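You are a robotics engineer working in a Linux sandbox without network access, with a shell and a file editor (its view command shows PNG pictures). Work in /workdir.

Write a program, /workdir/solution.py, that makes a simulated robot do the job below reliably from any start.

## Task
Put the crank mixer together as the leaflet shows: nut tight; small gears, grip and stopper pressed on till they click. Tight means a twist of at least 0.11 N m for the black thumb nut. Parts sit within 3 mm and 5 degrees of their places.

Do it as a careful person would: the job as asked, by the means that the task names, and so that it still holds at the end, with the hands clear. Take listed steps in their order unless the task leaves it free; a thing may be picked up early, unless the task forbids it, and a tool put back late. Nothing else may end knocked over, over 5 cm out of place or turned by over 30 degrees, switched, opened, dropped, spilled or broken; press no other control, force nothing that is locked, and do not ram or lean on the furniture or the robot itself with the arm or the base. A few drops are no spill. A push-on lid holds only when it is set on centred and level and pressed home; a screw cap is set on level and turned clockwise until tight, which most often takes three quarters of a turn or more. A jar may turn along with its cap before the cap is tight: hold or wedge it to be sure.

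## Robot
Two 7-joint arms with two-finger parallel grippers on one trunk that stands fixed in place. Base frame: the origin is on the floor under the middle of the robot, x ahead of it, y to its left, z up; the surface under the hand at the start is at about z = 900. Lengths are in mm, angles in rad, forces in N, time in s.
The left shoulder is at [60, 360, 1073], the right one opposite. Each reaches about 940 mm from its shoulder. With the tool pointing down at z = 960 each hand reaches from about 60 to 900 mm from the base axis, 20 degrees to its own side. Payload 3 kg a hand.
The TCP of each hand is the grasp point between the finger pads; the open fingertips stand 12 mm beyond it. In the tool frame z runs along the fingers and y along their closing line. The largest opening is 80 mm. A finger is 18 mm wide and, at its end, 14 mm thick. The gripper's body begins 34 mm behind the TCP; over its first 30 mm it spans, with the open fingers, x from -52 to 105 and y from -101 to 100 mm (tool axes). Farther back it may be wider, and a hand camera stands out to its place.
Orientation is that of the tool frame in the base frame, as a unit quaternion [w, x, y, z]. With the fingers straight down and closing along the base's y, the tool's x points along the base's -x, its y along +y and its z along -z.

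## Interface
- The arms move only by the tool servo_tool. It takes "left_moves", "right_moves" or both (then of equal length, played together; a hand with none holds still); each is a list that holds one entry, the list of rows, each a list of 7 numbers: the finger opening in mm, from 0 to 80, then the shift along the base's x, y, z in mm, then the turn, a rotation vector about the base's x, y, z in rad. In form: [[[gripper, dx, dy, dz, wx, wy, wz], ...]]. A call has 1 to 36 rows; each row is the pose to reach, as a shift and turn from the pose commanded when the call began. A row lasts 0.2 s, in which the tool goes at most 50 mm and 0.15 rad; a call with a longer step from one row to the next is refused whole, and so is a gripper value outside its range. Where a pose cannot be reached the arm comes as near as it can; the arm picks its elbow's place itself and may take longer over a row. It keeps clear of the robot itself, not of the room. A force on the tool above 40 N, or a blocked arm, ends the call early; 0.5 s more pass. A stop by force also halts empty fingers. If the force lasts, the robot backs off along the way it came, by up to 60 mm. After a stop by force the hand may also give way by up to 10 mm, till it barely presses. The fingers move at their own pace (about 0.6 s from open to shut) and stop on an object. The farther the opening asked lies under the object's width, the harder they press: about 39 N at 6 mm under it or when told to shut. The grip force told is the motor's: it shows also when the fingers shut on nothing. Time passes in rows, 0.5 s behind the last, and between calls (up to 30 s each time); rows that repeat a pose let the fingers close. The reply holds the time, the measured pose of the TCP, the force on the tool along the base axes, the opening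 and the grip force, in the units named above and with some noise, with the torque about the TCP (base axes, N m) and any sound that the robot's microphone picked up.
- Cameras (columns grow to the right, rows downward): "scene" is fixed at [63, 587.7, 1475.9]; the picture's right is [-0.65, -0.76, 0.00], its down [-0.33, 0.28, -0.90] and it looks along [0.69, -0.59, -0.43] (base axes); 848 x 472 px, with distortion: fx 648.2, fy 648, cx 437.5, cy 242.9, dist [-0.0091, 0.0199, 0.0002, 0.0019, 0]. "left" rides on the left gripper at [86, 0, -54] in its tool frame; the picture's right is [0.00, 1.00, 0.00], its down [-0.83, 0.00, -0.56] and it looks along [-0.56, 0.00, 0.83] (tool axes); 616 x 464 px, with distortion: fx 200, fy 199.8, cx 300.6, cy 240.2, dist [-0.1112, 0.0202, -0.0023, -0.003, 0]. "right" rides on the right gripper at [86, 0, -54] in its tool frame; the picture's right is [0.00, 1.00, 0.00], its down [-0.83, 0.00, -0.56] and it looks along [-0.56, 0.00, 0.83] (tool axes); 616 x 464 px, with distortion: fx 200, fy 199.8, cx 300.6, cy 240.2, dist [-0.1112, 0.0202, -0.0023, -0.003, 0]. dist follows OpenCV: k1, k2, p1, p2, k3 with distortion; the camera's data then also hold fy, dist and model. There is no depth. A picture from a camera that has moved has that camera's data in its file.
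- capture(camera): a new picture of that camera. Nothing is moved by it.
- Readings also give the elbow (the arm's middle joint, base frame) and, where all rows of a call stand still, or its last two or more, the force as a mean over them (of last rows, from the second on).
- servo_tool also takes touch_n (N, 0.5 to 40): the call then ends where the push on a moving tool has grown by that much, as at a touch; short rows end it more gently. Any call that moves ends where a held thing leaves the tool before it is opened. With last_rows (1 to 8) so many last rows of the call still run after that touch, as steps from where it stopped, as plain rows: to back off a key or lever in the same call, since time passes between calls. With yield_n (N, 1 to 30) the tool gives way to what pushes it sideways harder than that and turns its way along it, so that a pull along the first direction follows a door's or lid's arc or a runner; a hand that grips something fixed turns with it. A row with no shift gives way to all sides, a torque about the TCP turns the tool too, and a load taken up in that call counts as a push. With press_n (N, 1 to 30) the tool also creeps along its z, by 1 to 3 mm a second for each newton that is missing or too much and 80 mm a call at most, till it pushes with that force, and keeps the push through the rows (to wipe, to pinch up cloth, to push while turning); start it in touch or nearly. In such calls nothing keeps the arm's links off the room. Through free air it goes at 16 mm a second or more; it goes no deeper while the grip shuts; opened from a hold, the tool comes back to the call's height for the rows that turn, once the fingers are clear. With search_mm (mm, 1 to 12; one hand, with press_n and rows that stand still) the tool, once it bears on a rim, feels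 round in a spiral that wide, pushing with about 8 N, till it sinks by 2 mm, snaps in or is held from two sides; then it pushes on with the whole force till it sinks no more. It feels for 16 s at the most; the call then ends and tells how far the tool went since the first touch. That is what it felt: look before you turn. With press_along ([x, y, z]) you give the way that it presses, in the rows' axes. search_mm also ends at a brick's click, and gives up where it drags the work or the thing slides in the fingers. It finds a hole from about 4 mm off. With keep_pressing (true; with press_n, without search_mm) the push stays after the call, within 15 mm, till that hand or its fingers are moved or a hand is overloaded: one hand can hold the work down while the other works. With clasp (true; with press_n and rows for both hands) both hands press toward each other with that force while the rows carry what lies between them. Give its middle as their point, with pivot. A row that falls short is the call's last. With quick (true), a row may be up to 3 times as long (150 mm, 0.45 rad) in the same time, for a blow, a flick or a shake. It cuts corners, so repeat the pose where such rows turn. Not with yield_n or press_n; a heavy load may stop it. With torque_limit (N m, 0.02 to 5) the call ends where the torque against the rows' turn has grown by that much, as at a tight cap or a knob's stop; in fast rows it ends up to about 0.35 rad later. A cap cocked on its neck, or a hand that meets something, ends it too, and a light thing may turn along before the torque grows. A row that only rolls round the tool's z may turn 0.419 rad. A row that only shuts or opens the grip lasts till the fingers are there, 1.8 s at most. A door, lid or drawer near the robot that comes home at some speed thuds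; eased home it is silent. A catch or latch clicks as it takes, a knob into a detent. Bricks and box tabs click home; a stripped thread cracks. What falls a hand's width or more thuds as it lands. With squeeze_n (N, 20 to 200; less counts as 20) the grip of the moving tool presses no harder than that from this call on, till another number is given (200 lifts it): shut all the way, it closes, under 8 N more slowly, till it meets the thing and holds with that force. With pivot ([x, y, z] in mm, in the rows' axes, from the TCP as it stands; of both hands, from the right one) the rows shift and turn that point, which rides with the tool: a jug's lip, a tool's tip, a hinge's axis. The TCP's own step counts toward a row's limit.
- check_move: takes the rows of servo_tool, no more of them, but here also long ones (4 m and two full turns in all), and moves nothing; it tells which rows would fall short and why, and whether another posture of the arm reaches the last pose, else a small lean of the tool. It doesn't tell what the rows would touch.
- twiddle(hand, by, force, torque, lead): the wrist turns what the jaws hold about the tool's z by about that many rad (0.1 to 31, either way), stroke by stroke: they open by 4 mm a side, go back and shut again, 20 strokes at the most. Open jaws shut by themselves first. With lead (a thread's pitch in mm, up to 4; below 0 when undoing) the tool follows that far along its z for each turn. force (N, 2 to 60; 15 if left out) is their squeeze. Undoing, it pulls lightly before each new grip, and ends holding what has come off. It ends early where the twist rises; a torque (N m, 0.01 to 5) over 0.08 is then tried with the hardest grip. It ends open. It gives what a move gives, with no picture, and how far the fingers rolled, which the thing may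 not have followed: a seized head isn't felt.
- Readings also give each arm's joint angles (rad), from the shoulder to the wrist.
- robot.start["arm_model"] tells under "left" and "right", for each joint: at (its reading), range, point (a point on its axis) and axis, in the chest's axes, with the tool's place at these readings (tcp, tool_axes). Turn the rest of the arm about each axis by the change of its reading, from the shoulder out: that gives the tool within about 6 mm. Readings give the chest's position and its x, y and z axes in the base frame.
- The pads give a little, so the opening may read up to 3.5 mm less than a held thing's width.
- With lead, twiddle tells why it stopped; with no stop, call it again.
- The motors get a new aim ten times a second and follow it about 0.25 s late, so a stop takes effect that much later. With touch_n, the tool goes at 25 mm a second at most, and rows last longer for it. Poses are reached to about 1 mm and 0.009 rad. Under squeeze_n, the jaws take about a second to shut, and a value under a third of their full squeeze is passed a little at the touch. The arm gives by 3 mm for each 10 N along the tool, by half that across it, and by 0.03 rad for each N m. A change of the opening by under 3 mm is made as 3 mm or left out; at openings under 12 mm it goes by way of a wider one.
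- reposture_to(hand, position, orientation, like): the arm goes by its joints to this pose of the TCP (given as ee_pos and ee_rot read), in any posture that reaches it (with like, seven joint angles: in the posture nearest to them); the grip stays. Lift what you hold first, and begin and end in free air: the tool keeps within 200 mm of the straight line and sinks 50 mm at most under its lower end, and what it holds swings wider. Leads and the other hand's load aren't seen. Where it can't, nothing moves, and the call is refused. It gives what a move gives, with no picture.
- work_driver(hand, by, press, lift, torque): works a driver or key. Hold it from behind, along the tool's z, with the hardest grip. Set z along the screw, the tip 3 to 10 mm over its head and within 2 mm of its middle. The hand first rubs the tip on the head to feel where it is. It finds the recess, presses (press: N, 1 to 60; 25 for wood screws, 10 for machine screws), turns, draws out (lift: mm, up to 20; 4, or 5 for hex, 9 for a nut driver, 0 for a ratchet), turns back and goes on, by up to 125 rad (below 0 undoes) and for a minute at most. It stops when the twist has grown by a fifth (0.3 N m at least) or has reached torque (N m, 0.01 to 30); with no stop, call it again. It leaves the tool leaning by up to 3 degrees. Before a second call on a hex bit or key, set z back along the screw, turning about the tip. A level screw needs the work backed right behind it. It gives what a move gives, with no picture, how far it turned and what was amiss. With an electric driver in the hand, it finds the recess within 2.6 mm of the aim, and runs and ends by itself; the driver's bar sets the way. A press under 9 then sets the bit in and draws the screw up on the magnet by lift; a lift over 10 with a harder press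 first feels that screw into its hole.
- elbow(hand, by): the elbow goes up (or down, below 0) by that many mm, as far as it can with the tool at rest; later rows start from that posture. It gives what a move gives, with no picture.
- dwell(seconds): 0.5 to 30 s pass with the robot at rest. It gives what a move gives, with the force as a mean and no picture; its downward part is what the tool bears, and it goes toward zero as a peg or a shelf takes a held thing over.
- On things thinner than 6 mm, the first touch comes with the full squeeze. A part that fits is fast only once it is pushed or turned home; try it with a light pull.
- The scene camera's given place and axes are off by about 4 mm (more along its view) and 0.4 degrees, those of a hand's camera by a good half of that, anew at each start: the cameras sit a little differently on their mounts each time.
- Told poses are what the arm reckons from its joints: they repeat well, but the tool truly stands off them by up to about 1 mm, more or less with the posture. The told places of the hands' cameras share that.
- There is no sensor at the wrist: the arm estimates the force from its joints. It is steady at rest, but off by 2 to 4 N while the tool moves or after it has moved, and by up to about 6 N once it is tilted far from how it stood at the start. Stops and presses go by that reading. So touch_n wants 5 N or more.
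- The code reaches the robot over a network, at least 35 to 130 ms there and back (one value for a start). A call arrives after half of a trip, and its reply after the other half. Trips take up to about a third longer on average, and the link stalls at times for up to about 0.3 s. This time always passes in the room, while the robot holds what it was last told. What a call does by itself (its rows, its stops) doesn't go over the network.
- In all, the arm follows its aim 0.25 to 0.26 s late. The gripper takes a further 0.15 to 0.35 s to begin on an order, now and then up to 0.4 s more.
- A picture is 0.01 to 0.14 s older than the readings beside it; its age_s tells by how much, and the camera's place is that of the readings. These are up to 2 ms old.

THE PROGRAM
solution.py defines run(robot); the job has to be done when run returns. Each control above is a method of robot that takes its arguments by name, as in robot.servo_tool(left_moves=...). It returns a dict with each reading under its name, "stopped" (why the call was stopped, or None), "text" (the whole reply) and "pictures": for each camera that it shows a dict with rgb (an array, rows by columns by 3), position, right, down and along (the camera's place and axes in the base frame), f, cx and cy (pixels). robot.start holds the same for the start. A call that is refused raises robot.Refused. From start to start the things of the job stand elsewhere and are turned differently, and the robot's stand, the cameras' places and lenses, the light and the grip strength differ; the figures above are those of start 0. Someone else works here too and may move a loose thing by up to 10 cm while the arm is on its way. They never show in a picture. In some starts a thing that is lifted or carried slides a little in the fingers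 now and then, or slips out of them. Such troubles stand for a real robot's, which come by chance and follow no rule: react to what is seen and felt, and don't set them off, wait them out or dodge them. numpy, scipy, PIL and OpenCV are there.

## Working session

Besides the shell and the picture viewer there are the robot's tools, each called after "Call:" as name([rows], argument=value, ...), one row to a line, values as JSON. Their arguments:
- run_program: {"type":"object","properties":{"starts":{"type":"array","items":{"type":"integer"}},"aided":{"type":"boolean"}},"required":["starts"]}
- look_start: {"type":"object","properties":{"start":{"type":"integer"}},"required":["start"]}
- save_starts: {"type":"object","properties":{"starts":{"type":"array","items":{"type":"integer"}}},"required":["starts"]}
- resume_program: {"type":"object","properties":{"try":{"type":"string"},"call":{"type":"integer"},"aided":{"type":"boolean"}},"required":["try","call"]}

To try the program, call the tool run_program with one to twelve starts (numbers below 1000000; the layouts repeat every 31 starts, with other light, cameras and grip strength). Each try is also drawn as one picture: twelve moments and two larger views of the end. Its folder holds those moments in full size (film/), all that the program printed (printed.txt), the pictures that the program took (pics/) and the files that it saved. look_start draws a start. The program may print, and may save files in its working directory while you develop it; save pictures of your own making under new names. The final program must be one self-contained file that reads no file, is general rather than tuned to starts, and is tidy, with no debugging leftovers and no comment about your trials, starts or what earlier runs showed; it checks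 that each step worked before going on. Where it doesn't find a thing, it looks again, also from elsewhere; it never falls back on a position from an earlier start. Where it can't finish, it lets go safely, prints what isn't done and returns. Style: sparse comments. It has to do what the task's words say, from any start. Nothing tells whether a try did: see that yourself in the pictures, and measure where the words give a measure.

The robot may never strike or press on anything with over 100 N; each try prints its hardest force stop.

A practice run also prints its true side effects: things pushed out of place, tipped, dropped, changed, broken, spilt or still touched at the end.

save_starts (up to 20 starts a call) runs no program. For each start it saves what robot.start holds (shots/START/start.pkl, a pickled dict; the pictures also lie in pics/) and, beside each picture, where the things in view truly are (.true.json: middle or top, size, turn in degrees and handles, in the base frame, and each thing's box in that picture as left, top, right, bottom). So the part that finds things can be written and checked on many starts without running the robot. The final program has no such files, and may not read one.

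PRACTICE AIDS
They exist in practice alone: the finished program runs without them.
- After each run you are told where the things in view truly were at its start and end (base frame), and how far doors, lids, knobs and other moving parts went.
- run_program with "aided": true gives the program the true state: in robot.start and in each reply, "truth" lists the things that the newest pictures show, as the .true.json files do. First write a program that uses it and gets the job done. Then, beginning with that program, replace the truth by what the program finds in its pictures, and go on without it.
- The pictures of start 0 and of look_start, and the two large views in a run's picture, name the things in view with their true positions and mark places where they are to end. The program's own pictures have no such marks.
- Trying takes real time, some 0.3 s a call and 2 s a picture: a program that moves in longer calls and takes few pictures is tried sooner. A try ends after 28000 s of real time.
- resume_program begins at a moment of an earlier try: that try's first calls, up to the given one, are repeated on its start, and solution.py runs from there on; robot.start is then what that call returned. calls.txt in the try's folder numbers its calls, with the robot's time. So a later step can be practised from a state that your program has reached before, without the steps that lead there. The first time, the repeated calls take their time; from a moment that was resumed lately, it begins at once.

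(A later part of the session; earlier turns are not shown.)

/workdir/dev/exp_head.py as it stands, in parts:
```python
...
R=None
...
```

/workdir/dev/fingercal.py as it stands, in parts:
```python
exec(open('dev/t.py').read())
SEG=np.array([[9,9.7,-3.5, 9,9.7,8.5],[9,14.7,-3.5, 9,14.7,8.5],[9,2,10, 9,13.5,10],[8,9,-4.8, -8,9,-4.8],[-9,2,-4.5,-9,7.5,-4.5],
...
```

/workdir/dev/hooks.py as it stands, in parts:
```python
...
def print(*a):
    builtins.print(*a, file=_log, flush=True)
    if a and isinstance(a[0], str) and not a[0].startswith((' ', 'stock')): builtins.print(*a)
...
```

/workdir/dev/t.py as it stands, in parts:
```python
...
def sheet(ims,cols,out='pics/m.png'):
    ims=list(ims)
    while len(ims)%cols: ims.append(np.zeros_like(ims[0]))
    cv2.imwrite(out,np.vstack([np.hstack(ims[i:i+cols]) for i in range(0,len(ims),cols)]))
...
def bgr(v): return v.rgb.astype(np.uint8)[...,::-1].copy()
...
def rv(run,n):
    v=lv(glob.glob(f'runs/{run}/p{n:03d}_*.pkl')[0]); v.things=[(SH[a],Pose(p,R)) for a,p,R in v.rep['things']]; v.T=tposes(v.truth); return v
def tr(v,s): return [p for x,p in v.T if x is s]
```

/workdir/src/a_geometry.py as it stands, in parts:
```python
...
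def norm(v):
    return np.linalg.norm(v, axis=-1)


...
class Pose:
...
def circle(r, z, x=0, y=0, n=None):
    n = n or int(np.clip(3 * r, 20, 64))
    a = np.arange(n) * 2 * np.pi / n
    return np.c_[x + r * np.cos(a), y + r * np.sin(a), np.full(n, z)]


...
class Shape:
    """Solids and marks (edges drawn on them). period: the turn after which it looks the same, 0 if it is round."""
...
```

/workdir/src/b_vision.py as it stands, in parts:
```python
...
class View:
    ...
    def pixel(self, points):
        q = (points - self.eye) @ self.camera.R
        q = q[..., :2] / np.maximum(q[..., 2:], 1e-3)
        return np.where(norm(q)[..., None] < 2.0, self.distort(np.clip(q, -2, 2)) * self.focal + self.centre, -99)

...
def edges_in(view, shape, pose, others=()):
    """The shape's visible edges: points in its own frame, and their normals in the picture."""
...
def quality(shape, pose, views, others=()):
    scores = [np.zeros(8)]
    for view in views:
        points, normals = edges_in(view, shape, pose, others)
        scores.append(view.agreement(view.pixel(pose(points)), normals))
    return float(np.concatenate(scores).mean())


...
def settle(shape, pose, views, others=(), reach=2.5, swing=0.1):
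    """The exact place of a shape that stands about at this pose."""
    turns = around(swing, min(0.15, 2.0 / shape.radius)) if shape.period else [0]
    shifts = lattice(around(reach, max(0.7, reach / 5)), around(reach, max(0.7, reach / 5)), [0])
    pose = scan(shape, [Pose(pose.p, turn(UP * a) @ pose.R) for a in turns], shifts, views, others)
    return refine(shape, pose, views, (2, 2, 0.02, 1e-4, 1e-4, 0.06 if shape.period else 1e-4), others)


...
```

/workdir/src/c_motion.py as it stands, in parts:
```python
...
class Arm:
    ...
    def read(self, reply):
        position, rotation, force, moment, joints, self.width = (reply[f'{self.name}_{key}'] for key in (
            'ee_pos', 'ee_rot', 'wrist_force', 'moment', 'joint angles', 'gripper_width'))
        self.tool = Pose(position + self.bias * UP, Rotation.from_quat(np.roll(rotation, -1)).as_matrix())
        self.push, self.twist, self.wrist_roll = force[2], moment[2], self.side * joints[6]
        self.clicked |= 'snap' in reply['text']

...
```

```bash
cd /workdir && cat > /tmp/a.py <<'E'
exec(open('dev/t.py').read())
ims=[]
for run in ('017_start9','017_start10','017_start11'):
  fs=sorted(glob.glob(f'runs/{run}/p*.pkl'))
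  for f in fs[50:]:
    n=int(f.split('/p')[-1][:3]); v=rv(run,n)
    if not tr(v,JAR) or not tr(v,LID): continue
    T=tr(v,JAR)[0]; L=tr(v,LID)[0]
    if norm((v.tool.p-T.p)[:2])>70: continue
    oth=[(s,p) for s,p in v.things if s is not JAR]; B=[p for s,p in v.things if s is JAR][0]
    FOOT=Shape('foot','teal',JAR.solids[:1])
    p=settle(FOOT,B,[v],oth); lid=settle(LID,L,[v],[(s,q) for s,q in v.things if s is not LID]); h=v.tool.R[:,1]
    hd=lambda e: np.array([e[0]*h[1]-e[1]*h[0],e[0]*h[0]+e[1]*h[1]]).round(1)
    s=''
    if tr(v,GRIP) and tr(v,GRIP)[0].p[2]>1080:
        G=tr(v,GRIP)[0]; g=settle(GRIP,Pose((*G.p[:2],v.rep['top']+122)),[v],[(s,q) for s,q in v.things if s is not GRIP]); s=f'grip {hd(g.p-G.p)}'
    print(run[-2:],n,(v.tool.p-T.p).round(),f'n{len(edges_in(v,FOOT,p,oth)[0])} q{quality(FOOT,p,[v],oth):.2f} foot',hd(p.p-T.p),'lid',hd(lid.p-L.p),'diff',hd(p.p-T.p-lid.p+L.p),s)
    if run[-2:]=='10' and n in (58,65):
        im=bgr(v)[::-1,::-1].copy(); pts,_=edges_in(v,FOOT,p,oth)
        for q in v.pixel(p(pts)): cv2.circle(im,(int(615-q[0]),int(463-q[1])),1,(0,0,255),-1)
        ims.append(im)
sheet(ims,2)
E
python3 /tmp/a.py
```

```text
t9 51 [  0.  -1. 164.] n41 q0.61 foot [-0.5 -0.4] lid [-0.7 -0.2] diff [ 0.2 -0.2] 
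t9 52 [ -0.  -0. 168.] n39 q0.61 foot [-0.2 -0.3] lid [-0.4  0.5] diff [ 0.2 -0.8] 
t9 53 [  0.  -1. 202.] n39 q0.56 foot [-0.7  0.3] lid [-1.1  0.6] diff [ 0.4 -0.3] 
t9 57 [ -4. -53. 181.] n63 q0.60 foot [-0.4 -0.1] lid [-0.8  0.8] diff [ 0.3 -1. ] grip [2.9 3. ]
t9 58 [ -5. -53. 193.] n62 q0.60 foot [-0.3 -0.6] lid [-0.9  0.3] diff [ 0.6 -1. ] grip [-0. -0.]
t9 62 [-44.   2. 189.] n0 q0.00 foot [2.3 3.9] lid [-0.4  1. ] diff [2.7 2.9] grip [-0.   1.3]
t9 63 [-45.   3. 130.] n0 q0.00 foot [2.4 3.8] lid [0.  0.4] diff [2.4 3.4] grip [0.2 1.1]
t9 64 [-45.   3. 147.] n0 q0.00 foot [2.7 3.2] lid [0.3 0.6] diff [2.4 2.6] grip [-0.1  1.3]
t9 65 [ 15. -15. 178.] n11 q0.47 foot [4.6 1.6] lid [-0.5 -0.7] diff [5.1 2.2] grip [ 0.2 -0.9]
10 51 [  0.  -1. 164.] n40 q0.61 foot [-0.   0.5] lid [-0.2 -0.2] diff [0.2 0.7] 
10 52 [ -0.  -1. 170.] n40 q0.60 foot [-0.7  0.3] lid [-0.7  0.2] diff [-0.   0.1] 
10 53 [ -0.  -2. 204.] n38 q0.54 foot [-0.7  0.9] lid [-0.8  0.4] diff [0.1 0.6] 
10 57 [ -2. -55. 182.] n64 q0.61 foot [-0.7 -0.3] lid [-0.8  0.4] diff [ 0.1 -0.7] grip [4.4 2. ]
10 58 [ -3. -55. 191.] n62 q0.62 foot [-0.3  0.1] lid [-0.6  0.5] diff [ 0.3 -0.4] grip [ 0.8 -0.2]
10 62 [-45.   0. 188.] n0 q0.00 foot [2.6 4.9] lid [-0.4  0.1] diff [3.  4.8] grip [-0.2  0.2]
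10 63 [-44.   1. 129.] n0 q0.00 foot [2.4 4.2] lid [-0.4  0.2] diff [2.8 3.9] grip [-0.3  0.6]
10 64 [-44.   1. 151.] n0 q0.00 foot [1.  4.8] lid [-0.7 -0.1] diff [1.7 4.9] grip [-0.   0.1]
10 65 [ 15. -16. 178.] n35 q0.57 foot [-0.9  0.5] lid [-0.8  0.1] diff [-0.1  0.4] grip [0.4 0.1]
10 66 [ 14. -17. 178.] n11 q0.47 foot [4.6 1.1] lid [-0.4  0.7] diff [5.  0.4] grip [-0.1 -0.2]
10 67 [ 14. -17. 178.] n30 q0.58 foot [-0.5  0.2] lid [-0.6  0.7] diff [ 0.1 -0.5] grip [-0.3  0.2]
11 51 [  1.  -0. 164.] n43 q0.55 foot [ 0.  -0.1] lid [ 0.3 -0.1] diff [-0.3  0. ] 
11 52 [  1.  -1. 170.] n42 q0.53 foot [-0.4 -0. ] lid [ 0.1 -0.1] diff [-0.5  0.1] 
11 53 [  1.  -1. 204.] n41 q0.50 foot [-0.5  0.1] lid [ 0.1 -0.3] diff [-0.6  0.4] 
11 64 [ -5. -54. 183.] n67 q0.54 foot [ 0.1 -0.3] lid [-0.1  0. ] diff [ 0.2 -0.3] grip [2.3 4.1]
11 65 [ -4. -53. 193.] n64 q0.55 foot [ 0.4 -0. ] lid [ 0.1 -0.1] diff [0.3 0.1] grip [0.6 0.4]
11 76 [-45.   2. 187.] n0 q0.00 foot [2.2 4.9] lid [-0.6  0.2] diff [2.7 4.7] grip [0.3 0.6]
11 77 [-45.   2. 128.] n0 q0.00 foot [1.1 4.5] lid [ 0.  -0.2] diff [1.1 4.8] grip [0.9 0.2]
11 78 [-45.   2. 157.] n0 q0.00 foot [2.  4.1] lid [-0.2  0.3] diff [2.2 3.8] grip [0.7 0.6]
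11 79 [ 15. -16. 178.] n35 q0.55 foot [ 0.2 -0.3] lid [-0.4 -0.7] diff [0.6 0.5] grip [ 0.1 -0.4]
```

View /workdir/pics/m.png

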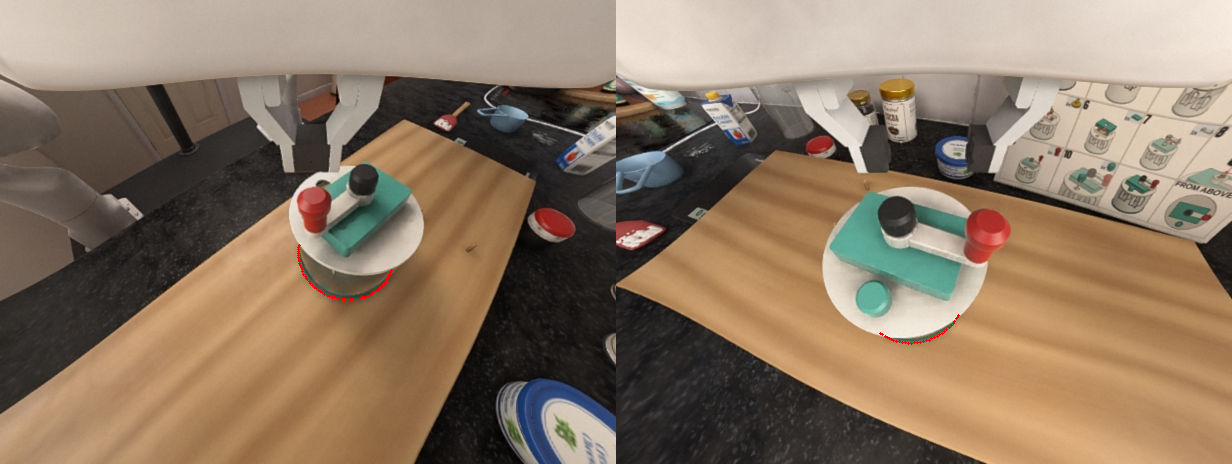

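```bash
cd /workdir; for r in runs/017_start* runs/018* runs/019* runs/020*; do echo $r $(stat -c %y $r/calls.txt | cut -c12-19) $(ls $r/p0*.pkl 2>/dev/null | sed -n '1p;$p' | xargs -r stat -c %y | cut -c12-19); done; python3 - <<'E'
import os,glob,pickle
fs=sorted(glob.glob('/workdir/runs/017_start10/p*.pkl'))
print([int(os.path.getmtime(f)-os.path.getmtime(fs[0])) for f in fs][::4])
E
grep "plan\|square" runs/017_start10/log.txt | cut -c1-70; awk '{print $4}' runs/017_start10/calls.txt | sort | uniq -c
```

```text
runs/017_start10 00:00:00 15:25:37 15:42:39
runs/017_start11 00:00:00 15:25:37 15:45:06
runs/017_start7 00:00:00 15:25:37 15:52:52
runs/017_start9 00:00:00 15:25:37 15:42:11
runs/018_start7 00:00:00
runs/019_start7 00:00:00
runs/020_start7 00:00:00
[0, 88, 117, 149, 188, 228, 253, 301, 354, 377, 420, 453, 492, 823, 844, 900, 966]
 t34 left plan beater [ 698.06  114.46 1042.7    -1.57    0.  ]
 t78 left plan beater [ 782.74  114.16 1042.7     0.      0.  ]
 t103 left plan lid [ 729.46  263.72 1004.2    -3.14    0.  ]
 t123 left plan small gear [590.03 239.45 982.2   -2.36   0.  ]
 t150 left plan small gear [590.31 304.51 982.2   -1.57   0.  ]
 t177 left plan large gear [589.29 149.77 994.7   -1.57   0.  ]
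 t197 right plan cover [ 753.64 -169.44  979.2     1.57    0.  ]
 t223 right plan crank [ 614.03 -144.58  978.2     1.57    0.  ]
 t242 right plan nut [ 614.11 -279.68  980.2     1.57    0.  ]
 t357 right plan grip [ 753.41 -279.46  993.2     2.36    0.  ]
 t384 right plan stopper [ 684.13 -344.65  989.32    3.14   -0.3 ]
 t422 right square lid -3.1 crank 2.8
 t433 right square lid -0.7 crank 2.6
 t444 right square lid -0.6 crank 1.0
     68 capture
    214 servo_tool
```

```bash
cd /workdir && ls && wc -l src/*.py dev/*.py && cat src/a_geometry.py
```

```text
dev
pics
runs
shots
solution.py
src
start0
tab.py
   254 src/a_geometry.py
   298 src/b_vision.py
   151 src/c_motion.py
   707 src/d_job.py
   161 dev/aided.py
    73 dev/base.py
    10 dev/build.py
    59 dev/cam.py
     5 dev/ed.py
    12 dev/exp_head.py
    45 dev/fingercal.py
    75 dev/hooks.py
   105 dev/lib.py
    22 dev/meas.py
    19 dev/mont.py
    61 dev/t.py
  2057 total
"""Assembles the crank mixer. Parts are found by fitting their shapes to the hand cameras' pictures."""
import copy

import cv2
import numpy as np
from scipy.spatial import ConvexHull
from scipy.spatial.transform import Rotation

QUARTER = np.pi / 2
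UP = np.array([0.0, 0.0, 1.0])
COUNTER = 900.0


class Trouble(Exception):
    """A step did not work."""


class Lost(Trouble):
    """Something is not where it was thought to be."""


# ---------------------------------------------------------------- geometry

def turn(vector):
    return Rotation.from_rotvec(vector).as_matrix()


def rotvec(matrix):
    return Rotation.from_matrix(matrix).as_rotvec()


def wrap(angle, period=2 * np.pi):
    return (angle + period / 2) % period - period / 2


def norm(v):
    return np.linalg.norm(v, axis=-1)


def lattice(*axes):
    return np.stack(np.meshgrid(*axes, indexing='ij'), -1).reshape(-1, len(axes))


def around(reach, step):
    n = int(reach / step + 0.5)
    return np.arange(-n, n + 1) * step


def off_path(points, a, b):
    """Level distance of the points from the line from a to b."""
    way, points = (b - a)[:2], points[..., :2] - a[:2]
    return norm(points - np.clip(points @ way / (way @ way + 1e-9), 0, 1)[..., None] * way)


class Pose:
    def __init__(self, p=(0, 0, 0), R=np.eye(3)):
        self.p, self.R = np.array(p, float), R

    def __call__(self, points):
        return np.asarray(points, float) @ self.R.T + self.p

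    def __matmul__(self, other):
        return Pose(self(other.p), self.R @ other.R)

    def inv(self):
        return Pose(-self.p @ self.R, self.R.T)

    def moved(self, shift):
        return Pose(self.p + shift, self.R)

    @property
    def yaw(self):
        return np.arctan2(self.R[1, 0] - self.R[0, 1], self.R[0, 0] + self.R[1, 1])

    @property
    def lean(self):
        return np.arccos(np.clip(self.R[2, 2], -1, 1))


def upright(x, y, z, yaw=0.0):
    return Pose((x, y, z), turn(UP * yaw))


class Solid:
    """A convex piece of a shape, with sample points along its edges."""

    def __init__(self, corners, paint, step=1.5):
        hull = ConvexHull(corners)
        self.corners, self.paint, self.step = hull.points[hull.vertices], paint, step
        self.planes = np.unique(hull.equations.round(4), axis=0)
        faces, samples = hull.equations[:, :3], []
        for i, (triangle, neighbours) in enumerate(zip(hull.simplices, hull.neighbors)):
            for k, j in enumerate(neighbours):
                if j > i and faces[i] @ faces[j] < 0.9999:
                    a, b = hull.points[np.delete(triangle, k)]
                    n = int(norm(b - a) / step) + 1
                    samples += [np.r_[a + (b - a) * (m + 0.5) / n, (b - a) / norm(b - a), faces[i], faces[j]]
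                                for m in range(n)]
        self.edges = np.array(samples)

    def crossing(self, points, eye):
        """Whether each line from a point to the eye meets the solid: before the point, and at all."""
        way = eye - points
        way /= norm(way)[:, None]
        gap = -(points @ self.planes[:, :3].T + self.planes[:, 3] + 0.15)
        slope = way @ self.planes[:, :3].T
        t = gap / np.where(abs(slope) < 1e-9, 1e-9, slope)
        enter, leave = np.where(slope < 0, t, -1e9).max(1), np.where(slope >= 0, t, 1e9).min(1)
        return (enter < leave) & (leave > 0), enter < leave

    def distance(self, points):
        return (points @ self.planes[:, :3].T + self.planes[:, 3]).max(-1)


def circle(r, z, x=0, y=0, n=None):
    n = n or int(np.clip(3 * r, 20, 64))
    a = np.arange(n) * 2 * np.pi / n
    return np.c_[x + r * np.cos(a), y + r * np.sin(a), np.full(n, z)]


def lathe(paint, *profile, x=0, y=0):
    widest = max(r for r, _ in profile)
    n = int(np.clip(3 * widest, 20, 64))
    return Solid(np.vstack([circle(r, z, x, y, n) for r, z in profile]), paint, 1.5 + widest / 25)


def box(paint, xs, ys, zs):
    return Solid(lattice(xs, ys, zs), paint, 2.5)


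def rod(paint, a, b, r):
    way = np.subtract(b, a) / norm(np.subtract(b, a))
    side = np.cross(way, [0.3, 0.8, 0.5])
    side /= norm(side)
    ring = circle(r, 0, n=8)[:, :2] @ [side, np.cross(way, side)]
    return Solid(np.vstack([ring + a, ring + b]), paint, 3)


def ring(r, z, x=0, y=0):
    """The rim of a hole in a face that looks up, as edge samples."""
    points = circle(r, z, x, y, int(np.clip(4 * r, 20, 100)))
    return np.c_[points, np.cross(UP, points - [x, y, z]) / r]


def line(a, b):
    a, b = np.array(a, float), np.array(b, float)
    n = int(norm(b - a))
    return np.array([np.r_[a + (b - a) * (m + 0.5) / n, (b - a) / norm(b - a)] for m in range(n)])


class Shape:
    """Solids and marks (edges drawn on them). period: the turn after which it looks the same, 0 if it is round."""

    def __init__(self, name, paint, solids, marks=(), period=0.0):
        self.name, self.paint, self.solids, self.period = name, paint, solids, period
        self.marks = np.vstack([np.zeros((0, 6)), *marks])
        self.corners = np.vstack([s.corners for s in solids] + [self.marks[:, :3]])
        self.radius, self.height = norm(self.corners[:, :2]).max(), self.corners[:, 2].max()
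        self.centre = (self.corners.min(0) + self.corners.max(0)) / 2
        self.size = norm(self.corners - self.centre).max() if solids else 0
        painted = np.vstack([s.corners for s in solids if s.paint == paint] or [self.corners])
        self.middle = (painted.min(0) + painted.max(0)) / 2
        self.girth, self.span = np.ptp(painted[:, :2], axis=0).min() / 2, max(self.radius, self.height / 2)
        self.disc = len(painted) > 100 and not self.middle[:2].round().any()
        self.edges = np.vstack([np.zeros((0, 12))] + [s.edges for s in solids])
        self.owner = np.repeat(np.arange(len(solids)), [len(s.edges) for s in solids])
        points = np.vstack([self.edges[:, :3], self.corners])
        self.cloud = points[np.unique((points / 3).round(), axis=0, return_index=True)[1]]

    def joined(self, pieces):
        """This shape with others set on it, each at a shift."""
        solids = [Solid(solid.corners + shift, solid.paint, solid.step) for shape, shift in pieces for solid in shape.solids]
        marks = [shape.marks + np.r_[shift, 0, 0, 0] for shape, shift in pieces]
        return Shape(self.name, self.paint, self.solids + solids, [self.marks, *marks], self.period)

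    def hides(self, pose, points, eye):
        back = pose.inv()
        points, eye, hidden = back(points), back(eye), np.zeros(len(points), bool)
        way = points - eye
        near = norm(np.cross(way, self.centre - eye)) < self.size * norm(way)
        if near.any():
            hidden[near] = np.any([s.crossing(points[near], eye)[0] for s in self.solids], 0)
        return hidden

    def outline(self, eye):
        """Points and directions of the edges that stand out as seen from the eye, in the shape's frame."""
        e = self.edges
        way = eye - e[:, :3]
        turning = (way * e[:, 6:9]).sum(1) * (way * e[:, 9:]).sum(1) < 0
        e, owner = e[turning], self.owner[turning]
        outside, keep = e[:, :3] + 0.2 * (e[:, 6:9] + e[:, 9:]), np.ones(len(e), bool)
        tone = np.array([s.paint for s in self.solids])[owner]
        for i, solid in enumerate(self.solids):
            before, at_all = solid.crossing(outside, eye)
            keep &= (owner == i) | ~np.where(tone == solid.paint, at_all, before)
        found = np.vstack([self.marks[~self.hides(Pose(), self.marks[:, :3], eye)], e[keep, :6]])
        return found[:, :3], found[:, 3:]


# The parts' own dimensions, each with its foot at z = 0 and turned as in the finished mixer.
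PIN_Y, THROW, FILLER_X = 27.0, 52.0, -45.0


def beater_core(y=0, foot=0):
    profiles = [(6, 0), (6, 30)], [(3.5, 30), (3.5, 97), (2, 99)], [(6, 60), (6, 77)]
    return [lathe('metal', *np.add(profile, (0, foot)), y=y) for profile in profiles]


def beater_wires():
    bends = [(6, 5), (17, 5), (23, 11), (23, 45), (6, 62)]
    wires = []
    for angle in QUARTER * (np.arange(4) + 0.5):
        path = [(r * np.cos(angle), r * np.sin(angle), z) for r, z in bends]
        wires += [rod('metal', a, b, 1.2) for a, b in zip(path, path[1:])]
    return wires


def jar_with(beaters):
    solids = [lathe('teal', (63, 0), (63, 5))]
    for i, y in enumerate((-PIN_Y, PIN_Y)):
        solids += beater_core(y, 9) if i < beaters else [lathe('metal', (2.8, 9), (2.8, 35), (1.5, 37), y=y)]
    return Shape('jar', 'teal', solids, [ring(58.3, 92), ring(62, 91)], 2 * np.pi if beaters == 1 else np.pi)


JARS = [jar_with(beaters) for beaters in range(3)]
JAR = JARS[0]
GLASS = Shape('jar wall', 'glass', [lathe('glass', (r, 0), (r, 92)) for r in (58.5, 62)])
BEATER = Shape('beater', 'metal', beater_core() + beater_wires(), period=QUARTER)
PEG = Shape('peg', 'wood', [lathe('wood', (3, 0), (3, 22))])
LID = Shape('lid', 'white', [lathe('white', (64, 7.5), (64, 12)), lathe('white', (56, 0), (56, 8)),
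                             lathe('metal', (3.7, 12), (3.7, 52.5), (2.5, 54)),
                             box('white', (22, 25), (-40, 40), (12, 24)), box('white', (-25, -22), (-40, 40), (12, 24))],
            [ring(4.5, 12, y=-PIN_Y), ring(4.5, 12, y=PIN_Y), ring(8.5, 12, x=FILLER_X)], 2 * np.pi)
PINION = Shape('small gear', 'red', [lathe('red', (9.5, 0), (9.5, 8)), lathe('red', (7, 8), (7, 12.2), (6.2, 13))],
               [ring(3.6, 13)])
WHEEL = Shape('large gear', 'yellow', [lathe('yellow', (18.7, 0), (18.7, 8)), lathe('yellow', (9.2, 8), (9.2, 17.5)),
                                       lathe('yellow', (7, 17.5), (7, 29.3), (6.3, 30))], [ring(3.9, 30)])
COVER = Shape('cover', 'teal', [box('teal', (-29, 29), (-45, 45), (0, 17))], [ring(9.7, 17)], np.pi)
CRANK = Shape('crank', 'white', [lathe('white', (12, 0), (12, 11)), box('white', (-8, 8), (-THROW, 0), (0, 8)),
                                 lathe('white', (8, 0), (8, 8), y=-THROW),
                                 lathe('metal', (3.9, 8), (3.9, 24), (2.8, 25), y=-THROW)], [ring(7.5, 11)], 2 * np.pi)
NUT = Shape('nut', 'black', [lathe('black', (11, 0), (11, 13), (8.8, 16))])
GRIP = Shape('grip', 'red', [lathe('red', (8.3, 0), (8.3, 18)), lathe('red', (8.3, 18), (11, 22), (11, 28), (7, 32))])
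STOPPER = Shape('stopper', 'teal', [lathe('teal', (7.6, 0), (7.6, 7)), lathe('teal', (10.3, 7), (10.3, 19), (8.5, 21))])

FINGER = Shape('finger', 'black', [box('black', (-9.5, 9.5), (0.5, 15), (-7, 12)), Solid(np.vstack([
    lattice((-9.5, 9.5), (9, 16), (4,)), lattice((-11, 11), (13, 30), (-18, -38))]), 'white')])
PALM = Shape('palm', 'white', [box('white', (-33, 33), (-101, 101), (-100, -37))])
BODY = Shape('hand', 'white', [box('white', (-52, 40), (-101, 101), (-100, -34)),
                               box('white', (40, 108), (-30, 30), (-100, -34))])
JAWS = Shape('jaws', 'white', [], [line(np.multiply(a, (1, s, 1)), np.multiply(b, (1, s, 1))) for s in (1, -1) for a, b in (
    ((8.2, 49.66, -3.4), (8.2, 49.66, 8.6)), ((8.2, 54.98, -3.4), (8.2, 54.98, 8.6)), ((8.2, 42, 10.5), (8.2, 53.5, 10.5)),
    ((7.2, 49, -4.55), (-8.8, 49, -4.55)), ((-9.8, 42, -4.6), (-9.8, 47.5, -4.6)), ((8.2, 57.3, -6.4), (8.2, 66, -19.9)),
    ((8.2, 67.17, -23), (8.2, 67.17, -31)), ((-9.8, 48.59, -5.9), (-9.8, 54.39, -16.9)))])
```

```bash
cd /workdir && cat src/b_vision.py
```

```text
# ---------------------------------------------------------------- vision

WOOD = np.array([0.22, -0.32, 5.05])  # log red/green, log blue/green, log brightness


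class View:
    """A hand camera's picture, with the hand as it stood."""

    def __init__(self, picture, mount, tool, width):
        self.focal = np.array([picture['f'], picture.get('fy', picture['f'])])
        self.centre = np.array([picture['cx'], picture['cy']]) - 0.5
        self.dist = np.array(picture.get('dist', np.zeros(5)), float)
        self.rgb = picture['rgb'].astype(np.float32)
        self.tool = tool
        self.hand = [(PALM, tool)] + [(FINGER, tool @ upright(0, s * width / 2, 0, (1 - s) * QUARTER)) for s in (1, -1)]
        self.remount(mount)
        smooth = cv2.GaussianBlur(self.rgb, (0, 0), 0.7)
        mixed = smooth @ np.float32([[0.25, 0.8, 0.3], [0.4, -0.8, 0.3], [0.15, 0, -0.6]])
        level = cv2.GaussianBlur(smooth.max(2), (0, 0), 2.5)[..., None] + 50
        gx, gy = (cv2.Scharr(mixed, -1, *d, scale=1 / 32) / level for d in ((1, 0), (0, 1)))
        self.tensor = np.dstack([(gx * gx).sum(2), (gx * gy).sum(2), (gy * gy).sum(2)])
        self.grain = max(0.008, 2.2 * np.sqrt(np.median(self.tensor[..., 0] + self.tensor[..., 2])))
        grid = lattice(np.arange(0, smooth.shape[1], 5), np.arange(0, 5 * smooth.shape[0] // 6, 5))
        grid = grid[(abs(self.hit(grid, COUNTER + 50)[:, :2] - (700, 0)) < (200, 430)).all(1)]
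        self.paints = paints(smooth, grid)

    def remount(self, mount):
        self.camera = self.tool @ mount
        self.eye = self.camera.p

    def distort(self, q):
        k1, k2, p1, p2, k3 = self.dist
        x, y = q[..., 0], q[..., 1]
        r2 = x * x + y * y
        k = 1 + r2 * (k1 + r2 * (k2 + r2 * k3))
        return np.stack([x * k + 2 * p1 * x * y + p2 * (r2 + 2 * x * x), y * k + p1 * (r2 + 2 * y * y) + 2 * p2 * x * y], -1)

    def pixel(self, points):
        q = (points - self.eye) @ self.camera.R
        q = q[..., :2] / np.maximum(q[..., 2:], 1e-3)
        return np.where(norm(q)[..., None] < 2.0, self.distort(np.clip(q, -2, 2)) * self.focal + self.centre, -99)

    def hit(self, pixels, z):
        aim = q = (np.asarray(pixels, float) - self.centre) / self.focal
        for _ in range(20):
            q = q + aim - self.distort(q)
        way = np.concatenate([q, np.ones_like(q[..., :1])], -1) @ self.camera.R.T
        return self.eye + way * ((z - self.eye[2]) / np.minimum(way[..., 2], -1e-3))[..., None]

    def inside(self, pixels, margin=4):
        return ((pixels > margin) & (pixels < np.array(self.rgb.shape[1::-1]) - margin - 1)).all(-1)

    def shows(self, points, others=()):
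        free = self.inside(self.pixel(points))
        for shape, pose in [*self.hand, *others]:
            free[free] = ~shape.hides(pose, points[free], self.eye)
        return free

    def cover(self, things, but=None):
        """The pixels that these shapes cover, but for their solids of one paint."""
        image = np.zeros(self.rgb.shape[:2], np.uint8)
        for shape, pose in things:
            for solid in shape.solids:
                pixels = self.pixel(pose(solid.corners))
                pixels = pixels[pixels[:, 0] != -99]
                if solid.paint != but and len(pixels) > 2:
                    cv2.fillConvexPoly(image, cv2.convexHull(np.int32(8 * pixels)), 1, shift=3)
        return image

    def contrast(self, pixels, normals):
        """Strength of the picture's edges across and along the given normals."""
        t = sample(self.tensor, pixels)
        x, y = normals[..., 0], normals[..., 1]
        across = np.maximum(t[..., 0] * x * x + 2 * t[..., 1] * x * y + t[..., 2] * y * y, 0)
        return np.sqrt(across), np.sqrt(np.maximum(t[..., 0] + t[..., 2] - across, 0))

    def agreement(self, pixels, normals):
        across, along = self.contrast(pixels, normals)
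        return (across - along) / (across + along + self.grain)


def paints(rgb, work):
    """Masks of the colours, judged against the wood among the work area's pixels so that the light doesn't matter."""
    log = np.log(rgb + 10)
    tones = np.dstack([log[..., 0] - log[..., 1], log[..., 2] - log[..., 1], log.max(2)])
    wood = tones[work[:, 1], work[:, 0]]
    wood = np.vstack([WOOD, wood[(abs(wood - WOOD) < (0.15, 0.16, 0.7)).all(1)]])
    a, b, light = np.moveaxis(tones - np.median(wood, 0), 2, 0)
    hue = b + 1.5 * a  # glare doesn't change it for wood
    masks = {'wood': (abs(a) < 0.1) & (abs(b) < 0.13) & (light > -0.5),
             'red': (hue > 0.2) & (a > 0.05), 'yellow': (hue < -0.12) & (a > -0.28) & (b < 0.12), 'teal': a < -0.3,
             'white': (abs(a + 0.17) < 0.14) & (b > 0.15) & (light > -0.6),
             'black': (abs(a + 0.12) < 0.2) & (b > 0.05) & (light < -0.7)}
    return {name: mask.astype(np.float32) for name, mask in masks.items()}


def told_camera(picture):
    u, _, vt = np.linalg.svd(np.array([picture['right'], picture['down'], picture['along']], float).T)
    return Pose(picture['position'], u @ vt)


def sample(image, pixels):
    flat = pixels.reshape(-1, 2).astype(np.float32)
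    rows = np.pad(flat, ((0, -len(flat) % 1024 or 1024), (0, 0))).reshape(-1, 1024, 2)
    values = cv2.remap(image, rows, None, cv2.INTER_LINEAR).reshape(-1, *image.shape[2:])
    return values[:len(flat)].reshape(pixels.shape[:-1] + image.shape[2:])


def edges_in(view, shape, pose, others=()):
    """The shape's visible edges: points in its own frame, and their normals in the picture."""
    points, ways = shape.outline(pose.inv()(view.eye))
    free = view.shows(pose(points), others)
    points, ways = points[free], ways[free]
    step = view.pixel(pose(points + 0.1 * ways)) - view.pixel(pose(points))
    return points, step[:, ::-1] * [1, -1] / (norm(step)[:, None] + 1e-9)


def quality(shape, pose, views, others=()):
    scores = [np.zeros(8)]
    for view in views:
        points, normals = edges_in(view, shape, pose, others)
        scores.append(view.agreement(view.pixel(pose(points)), normals))
    return float(np.concatenate(scores).mean())


def scan(shape, poses, shifts, views, others=()):
    """The pose, among the given ones moved by each of the shifts, whose edges agree best with the pictures."""
    best = (-1, poses[0])
    for pose in poses:
        total, count = np.zeros(len(shifts)), 8
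        for view in views:
            points, normals = edges_in(view, shape, pose, others)
            some = slice(None, None, len(points) // 160 + 1)
            total += view.agreement(view.pixel(pose(points[some]) + shifts[:, None]), normals[some]).sum(1)
            count += len(points[some])
        if total.max() / count > best[0]:
            best = (total.max() / count, pose.moved(shifts[total.argmax()]))
    return best[1]


def refine(shape, pose, views, spread, others=(), frame=None, blurs=(2.0, 1.3, 0.9, 0.9)):
    """Draws the shape's edges onto the pictures' edges. spread: how far it may shift and turn along the frame's axes."""
    frame = frame or Pose(pose.p)
    spread, start, state = np.array(spread, float), pose, np.zeros(6)
    offsets = around(6, 0.5)

    def placed(s):
        change = s * spread
        return frame @ Pose(change[:3], turn(change[3:])) @ frame.inv() @ start

    for blur in blurs:
        pose, slopes, profiles = placed(state), [], []
        for view in views:
            points, normals = edges_in(view, shape, pose, others)
            pixels = view.pixel(pose(points))
            slopes.append(np.stack([((view.pixel(placed(state + d)(points)) - pixels) * normals).sum(1) / 0.01
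                                    for d in np.eye(6) * 0.01], 1))
            across, along = view.contrast(pixels[:, None] + offsets[:, None] * normals[:, None], normals[:, None])
            strength = np.maximum(across - 0.5 * along, 0) ** 2
            profiles.append(strength / (strength.max(1, keepdims=True) + view.grain ** 2))
        slopes, profiles, step = np.vstack(slopes), np.vstack(profiles), np.zeros(6)
        for _ in range(12):
            pull = profiles * np.exp(-0.5 * ((offsets - (slopes @ step)[:, None]) / blur) ** 2)
            weight = pull.sum(1) / (pull.sum(1) + 1.5 * blur)
            aim = pull @ offsets / (pull.sum(1) + 1e-9)
            step = np.linalg.solve(slopes.T * weight @ slopes + np.eye(6), slopes.T @ (weight * aim) - state)
        state = state + step
    return placed(state)


def calibrate(views):
    """Where the camera really sits on its mount, from pictures that show the open fingers."""
    pose, camera, views = views[0].tool, views[0].camera, [copy.copy(view) for view in views]
    for view in views:
        view.camera, view.eye, view.hand = camera, camera.p, []
    for reach, step in ((1.0, 1.0), (0.2, 0.3)):
        shifts = lattice(around(5 * reach, step), around(5 * reach, step), around(10 * reach, 1.5 * step))
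        pose = scan(JAWS, [pose], shifts @ camera.R.T, views)
    pose = refine(JAWS, pose, views, (1.3, 1.3, 3, 0.004, 0.004, 0.004), frame=camera)
    return pose.inv() @ camera


class Board:
    """The wooden board: its height is where both cameras agree on its outline."""

    def __init__(self, views):
        ground = lattice(np.arange(400, 1000, 4), np.arange(-560, 560, 4)).reshape(150, -1, 2)

        def wood(z):
            points = np.dstack([ground, np.full(ground.shape[:2], z)])
            return [sample(v.paints['wood'], v.pixel(points)) > 0.5 for v in views]

        def overlap(z):
            masks = wood(z)
            return np.all(masks, 0).sum() / (np.any(masks, 0).sum() + 1)

        self.top = float(max(np.arange(COUNTER, COUNTER + 130, 3), key=overlap))
        mask = cv2.morphologyEx(np.any(wood(self.top), 0).astype(np.uint8), cv2.MORPH_OPEN, np.ones((7, 7)))
        count, labels, stats, _ = cv2.connectedComponentsWithStats(mask)
        if count < 2 or stats[1:, 4].max() < 5000:
            raise Trouble('the board is not in sight')
        inside = ground[labels == 1 + stats[1:, 4].argmax()]
        self.low, self.high = np.percentile(inside, [0.3, 99.7], axis=0)
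        self.middle = (self.low + self.high) / 2
        self.clutter = ground[~np.all(wood(self.top), 0) & self.holds(ground, 15)]

    def holds(self, xy, margin=0):
        return np.all((xy[..., :2] > self.low + margin) & (xy[..., :2] < self.high - margin), -1)

    def spots(self, step, margin):
        xy = lattice(*(np.arange(a + margin, b - margin, step) for a, b in zip(self.low, self.high)))
        return np.c_[xy, np.full(len(xy), self.top)]


def stencil(view, shape, pose):
    """The shape's coloured pixels and a band round the whole shape."""
    whole = view.cover([(shape, pose)])
    inner = whole * (1 - view.cover([(shape, pose)], shape.paint))
    size = 2 * int(2 + np.sqrt(inner.sum()) / 14) + 1
    return inner, cv2.dilate(inner, cv2.getStructuringElement(cv2.MORPH_ELLIPSE, (size, size))) * (1 - whole)


def likeness(view, shape, pose, others=()):
    """The share of the shape's colour where it would show, less the share right beside it."""
    free = 1 - view.cover([*view.hand, *others])
    inner, band = (mask * free for mask in stencil(view, shape, pose))
    paint = view.paints[shape.paint]
    return (paint * inner).sum() / (inner.sum() + 10) - (paint * band).sum() / (band.sum() + 10)


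def evidence(view, shape, pose, others=()):
    return likeness(view, shape, pose, others) + quality(shape, pose, [view], others)


def slide(view, shape, pose, paint, reach):
    """Moves the shape, level, to where its outline best holds the painted pixels. Gives the match and the pose."""
    inner, band = stencil(view, shape, pose)
    if inner.sum() < 15:
        return -1, pose
    x, y, w, h = cv2.boundingRect(inner + band)
    pattern = np.float32(inner / inner.sum() - band / band.sum())[y:y + h, x:x + w]
    reach = int(reach * max(w, h)) + 2
    match = cv2.matchTemplate(np.pad(paint, reach)[y:y + h + 2 * reach, x:x + w + 2 * reach], pattern, cv2.TM_CCORR)
    _, score, _, at = cv2.minMaxLoc(match)
    middle = pose(shape.middle)
    return score, pose.moved(view.hit(view.pixel(middle) + at - reach, middle[2]) - middle)


def settle(shape, pose, views, others=(), reach=2.5, swing=0.1):
    """The exact place of a shape that stands about at this pose."""
    turns = around(swing, min(0.15, 2.0 / shape.radius)) if shape.period else [0]
    shifts = lattice(around(reach, max(0.7, reach / 5)), around(reach, max(0.7, reach / 5)), [0])
    pose = scan(shape, [Pose(pose.p, turn(UP * a) @ pose.R) for a in turns], shifts, views, others)
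    return refine(shape, pose, views, (2, 2, 0.02, 1e-4, 1e-4, 0.06 if shape.period else 1e-4), others)


def find_painted(shape, view, board, z, others=()):
    """Places where the shape may stand with its foot at this height, the likeliest first."""
    paint = view.paints[shape.paint] * (1 - view.cover([*view.hand, *others]))
    rows, columns = np.nonzero(paint)
    paint[rows, columns] = board.holds(view.hit(np.c_[columns, rows], z + shape.middle[2]), -10)
    _, _, stats, centres = cv2.connectedComponentsWithStats(paint.astype(np.uint8))
    found = []
    for area, centre in zip(stats[1:, 4], centres[1:]):
        seed = view.hit(centre, z + shape.middle[2])
        turns = np.arange(0, shape.period, 0.1) if shape.period and not shape.disc else [0]
        poses = [upright(*seed, a) @ Pose(-shape.middle) for a in turns]
        if area < 0.15 * stencil(view, shape, poses[0])[0].sum():
            continue
        pose = max((slide(view, shape, pose, paint, 0.5) for pose in poses), key=lambda match: match[0])[1]
        score, pose = slide(view, shape, pose, paint, 0.1)
        if score > 0.35 and all(norm(pose.p - other.p) > shape.radius for other in found):
            found.append(settle(shape, pose, [view], others, swing=shape.period / 2 if shape.disc else 0.1))
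    return sorted(found, key=lambda pose: -likeness(view, shape, pose, others))


def find_beaters(views, board, others):
    """Beaters have no colour of their own: they stand where every view shows clutter along an upright line."""
    spots = board.spots(2.5, 15)
    total = np.where(np.any([norm(spots - pose.p) < shape.radius + 10 for shape, pose in others], 0), -np.inf, 0)
    glass = [(GLASS, pose) for shape, pose in others if shape is JAR]
    for view in views:
        busy = np.sqrt(view.tensor[..., 0] + view.tensor[..., 2])
        busy = cv2.GaussianBlur(busy / (busy + 2 * view.grain), (0, 0), 1)
        free = 1 - cv2.dilate(view.cover([*view.hand, *others, *glass]), np.ones((5, 5)))
        points = spots[:, None] + np.arange(3, 80, 4)[:, None] * UP
        behind = view.eye + (points - view.eye) * (view.eye[2] - board.top) / (view.eye[2] - points[..., 2:])
        pixels = view.pixel(points)
        shown = (sample(np.float32(free), pixels) > 0.9) & board.holds(behind, 10)
        total += (np.log(sample(busy, pixels) / 0.35 + 0.1) * shown).sum(1)
    found = []
    for _ in range(4):
        spot = spots[total.argmax()]
        total[norm(spots - spot) < 35] = -np.inf
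        found.append(settle(BEATER, Pose(spot), views, others, reach=6, swing=QUARTER / 2))
    return sorted(found, key=lambda pose: -quality(BEATER, pose, views, others))
```

```bash
cd /workdir && cat src/c_motion.py
```

```text
# ---------------------------------------------------------------- motion

TIP = 12.0
GIVE = 0.65  # mm that the arm yields for each newton


def tool_at(stance):
    """A stance is the TCP's x, y and z, the hand's heading and its tilt about the closing line."""
    return Pose(stance[:3], turn(UP * stance[3]) @ turn((0, -stance[4], 0)) @ np.diag([-1.0, 1.0, -1.0]))


def raised(stance, by):
    return stance + (0, 0, by, 0, 0)


def tip_depth(tilt):
    return TIP * np.cos(tilt) + 9 * abs(np.sin(tilt))


def carrying(held, foot, heading):
    """The stance in which a part, held so in the tool's frame, stands upright with its foot at this point."""
    stance = np.array([0, 0, 0, heading, np.arctan2(-held.R[0, 2], -held.R[2, 2])])
    stance[:3] = foot - tool_at(stance)(held.p)
    return stance


def clearance(stance, opening, cloud):
    points = tool_at(stance).inv()(cloud[cloud[:, 2] > stance[2] - 30])
    points = points[(abs(points[:, :2]) < 125).all(1)]
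    folded = np.c_[points[:, 0], abs(points[:, 1]) - opening / 2, points[:, 2]]
    return min([s.distance(points[points[:, 2] < -18]).min(initial=99) for s in BODY.solids] +
               [s.distance(folded[(abs(folded) < (26, 45, 40)).all(1)]).min(initial=99) for s in FINGER.solids])


class Arm:
    REACH = 710.0

    def __init__(self, robot, name):
        self.robot, self.name, self.side = robot, name, 1 if name == 'left' else -1
        model = robot.start['arm_model'][name]
        self.shoulder = robot.start['chest position'] + np.dot(model['point'][0], robot.start['chest axes'])
        self.roll_range = np.sort(self.side * np.array(model['range'][6])) + (0.25, -0.25)
        self.bias, self.opening, self.holding, self.clicked = 0.0, 80.0, False, False
        self.read(robot.start)
        self.aim, self.trust = self.tool, 1
        picture = robot.start['pictures'][name]
        self.mount = self.tool.inv() @ told_camera(picture)
        self.first_view = View(picture, self.mount, self.tool, self.width)

    def read(self, reply):
        position, rotation, force, moment, joints, self.width = (reply[f'{self.name}_{key}'] for key in (
            'ee_pos', 'ee_rot', 'wrist_force', 'moment', 'joint angles', 'gripper_width'))
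        self.tool = Pose(position + self.bias * UP, Rotation.from_quat(np.roll(rotation, -1)).as_matrix())
        self.push, self.twist, self.wrist_roll = force[2], moment[2], self.side * joints[6]
        self.clicked |= 'snap' in reply['text']

    def look(self):
        return View(self.robot.capture(camera=self.name)['pictures'][self.name], self.mount, self.tool, self.width)

    def calibrate(self, views):
        self.mount = calibrate([self.first_view, *views])
        for view in (self.first_view, *views):
            view.remount(self.mount)

    def bearing(self, point):
        return np.arctan2(point[1] - self.shoulder[1], point[0] - self.shoulder[0])

    @property
    def stance(self):
        R, near = self.aim.R, self.bearing(self.aim.p) + self.wrist_roll
        return np.r_[self.aim.p, near + wrap(np.arctan2(-R[0, 1], R[1, 1]) - near), np.arctan2(-R[2, 0], -R[2, 2])]

    def stretch(self, stance):
        """Distance from the shoulder to the wrist."""
        axis = tool_at(stance).R[:, 2]
        way = stance[:3] - 207 * axis - self.shoulder
        return np.hypot(norm(way - (way @ axis) * axis) - 88, way @ axis)

    def unwound(self, stance):
        """The stance with its heading within the wrist's range, None if there is none."""
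        low, high = self.bearing(stance) + self.roll_range
        heading = low + (stance[3] - low) % (2 * np.pi)
        return np.r_[stance[:3], heading, stance[4]] if heading <= high else None

    def drawn_in(self, stance):
        stance = np.array(stance, float)
        inward = (self.shoulder - stance[:3])[:2]
        for _ in range(250):
            if self.stretch(stance) <= self.REACH + 2:
                break
            stance[:2] += inward / norm(inward)
        return stance

    def send(self, rows, **options):
        """Plays rows of shift and turn; says whether the call was cut short."""
        moves = [[[float(self.opening), *map(float, row)] for row in rows]]
        reply = self.robot.servo_tool(**{f'{self.name}_moves': moves}, **options)
        self.read(reply)

        # Rows count from the commanded pose, which is not told: it is tracked as a running mean of the readings.
        aim = Pose(self.aim.p + rows[-1][:3], turn(rows[-1][3:]) @ self.aim.R)
        if 'press_n' in options:
            self.aim, self.trust = self.tool.moved(-GIVE * self.push * UP), 0
        elif reply['stopped'] or norm(aim.p - self.tool.p) > 2.5:
            self.aim, self.trust = self.tool, 0
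        elif np.any(rows) and 'touch_n' not in options:
            self.trust = min(self.trust + 1, 6)
            self.aim = Pose(aim.p + (self.tool.p - aim.p) / self.trust,
                            turn(rotvec(self.tool.R @ aim.R.T) / self.trust) @ aim.R)
        else:
            self.aim = aim

        if self.holding and self.width < 2:
            self.holding = False
            raise Trouble('it slipped out of the fingers')
        return reply['stopped']

    def go(self, *goals, **options):
        """Straight from goal to goal. With touch_n it goes slowly and says whether it touched something."""
        path, here = [], self.stance
        for goal in goals:
            way = goal - here
            steps = (4, 4, 2.8) if 'touch_n' in options else (33, 33, 25 if way[2] > 0 else 14)
            n = int(max(norm(way[:3] / steps), norm(way[3:]) / 0.13)) + 1
            path += [tool_at(self.drawn_in(here + way * (i + 1) / n)) for i in range(n)]
            here = goal
        for i in range(0, len(path), 22):
            stopped = self.send([np.r_[t.p - self.aim.p, rotvec(t.R @ self.aim.R.T)] for t in path[i:i + 22]], **options)
            if stopped and 'touch_n' not in options:
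                raise Trouble(f'the arm was {stopped}')
            if stopped:
                return True
        return False

    def jaws(self, opening, **options):
        self.opening, self.holding = opening, False
        self.send([np.zeros(6)], **options)

    def roll(self, by, rate=0.41, rest=0, **options):
        n = int(abs(by) / rate) + 1
        return self.send([np.r_[np.zeros(5), by * min(i + 1, n) / n] for i in range(n + rest)], **options)

    def press(self, force, rows=6, **options):
        self.send([np.zeros(6)] * rows, press_n=force, press_along=[0, 0, -1], **options)

    def ease(self):
        """Takes the push off, so that the hand doesn't jump when it lets go."""
        if self.push > 5:
            self.go(raised(self.stance, GIVE * (self.push - 2)))
```

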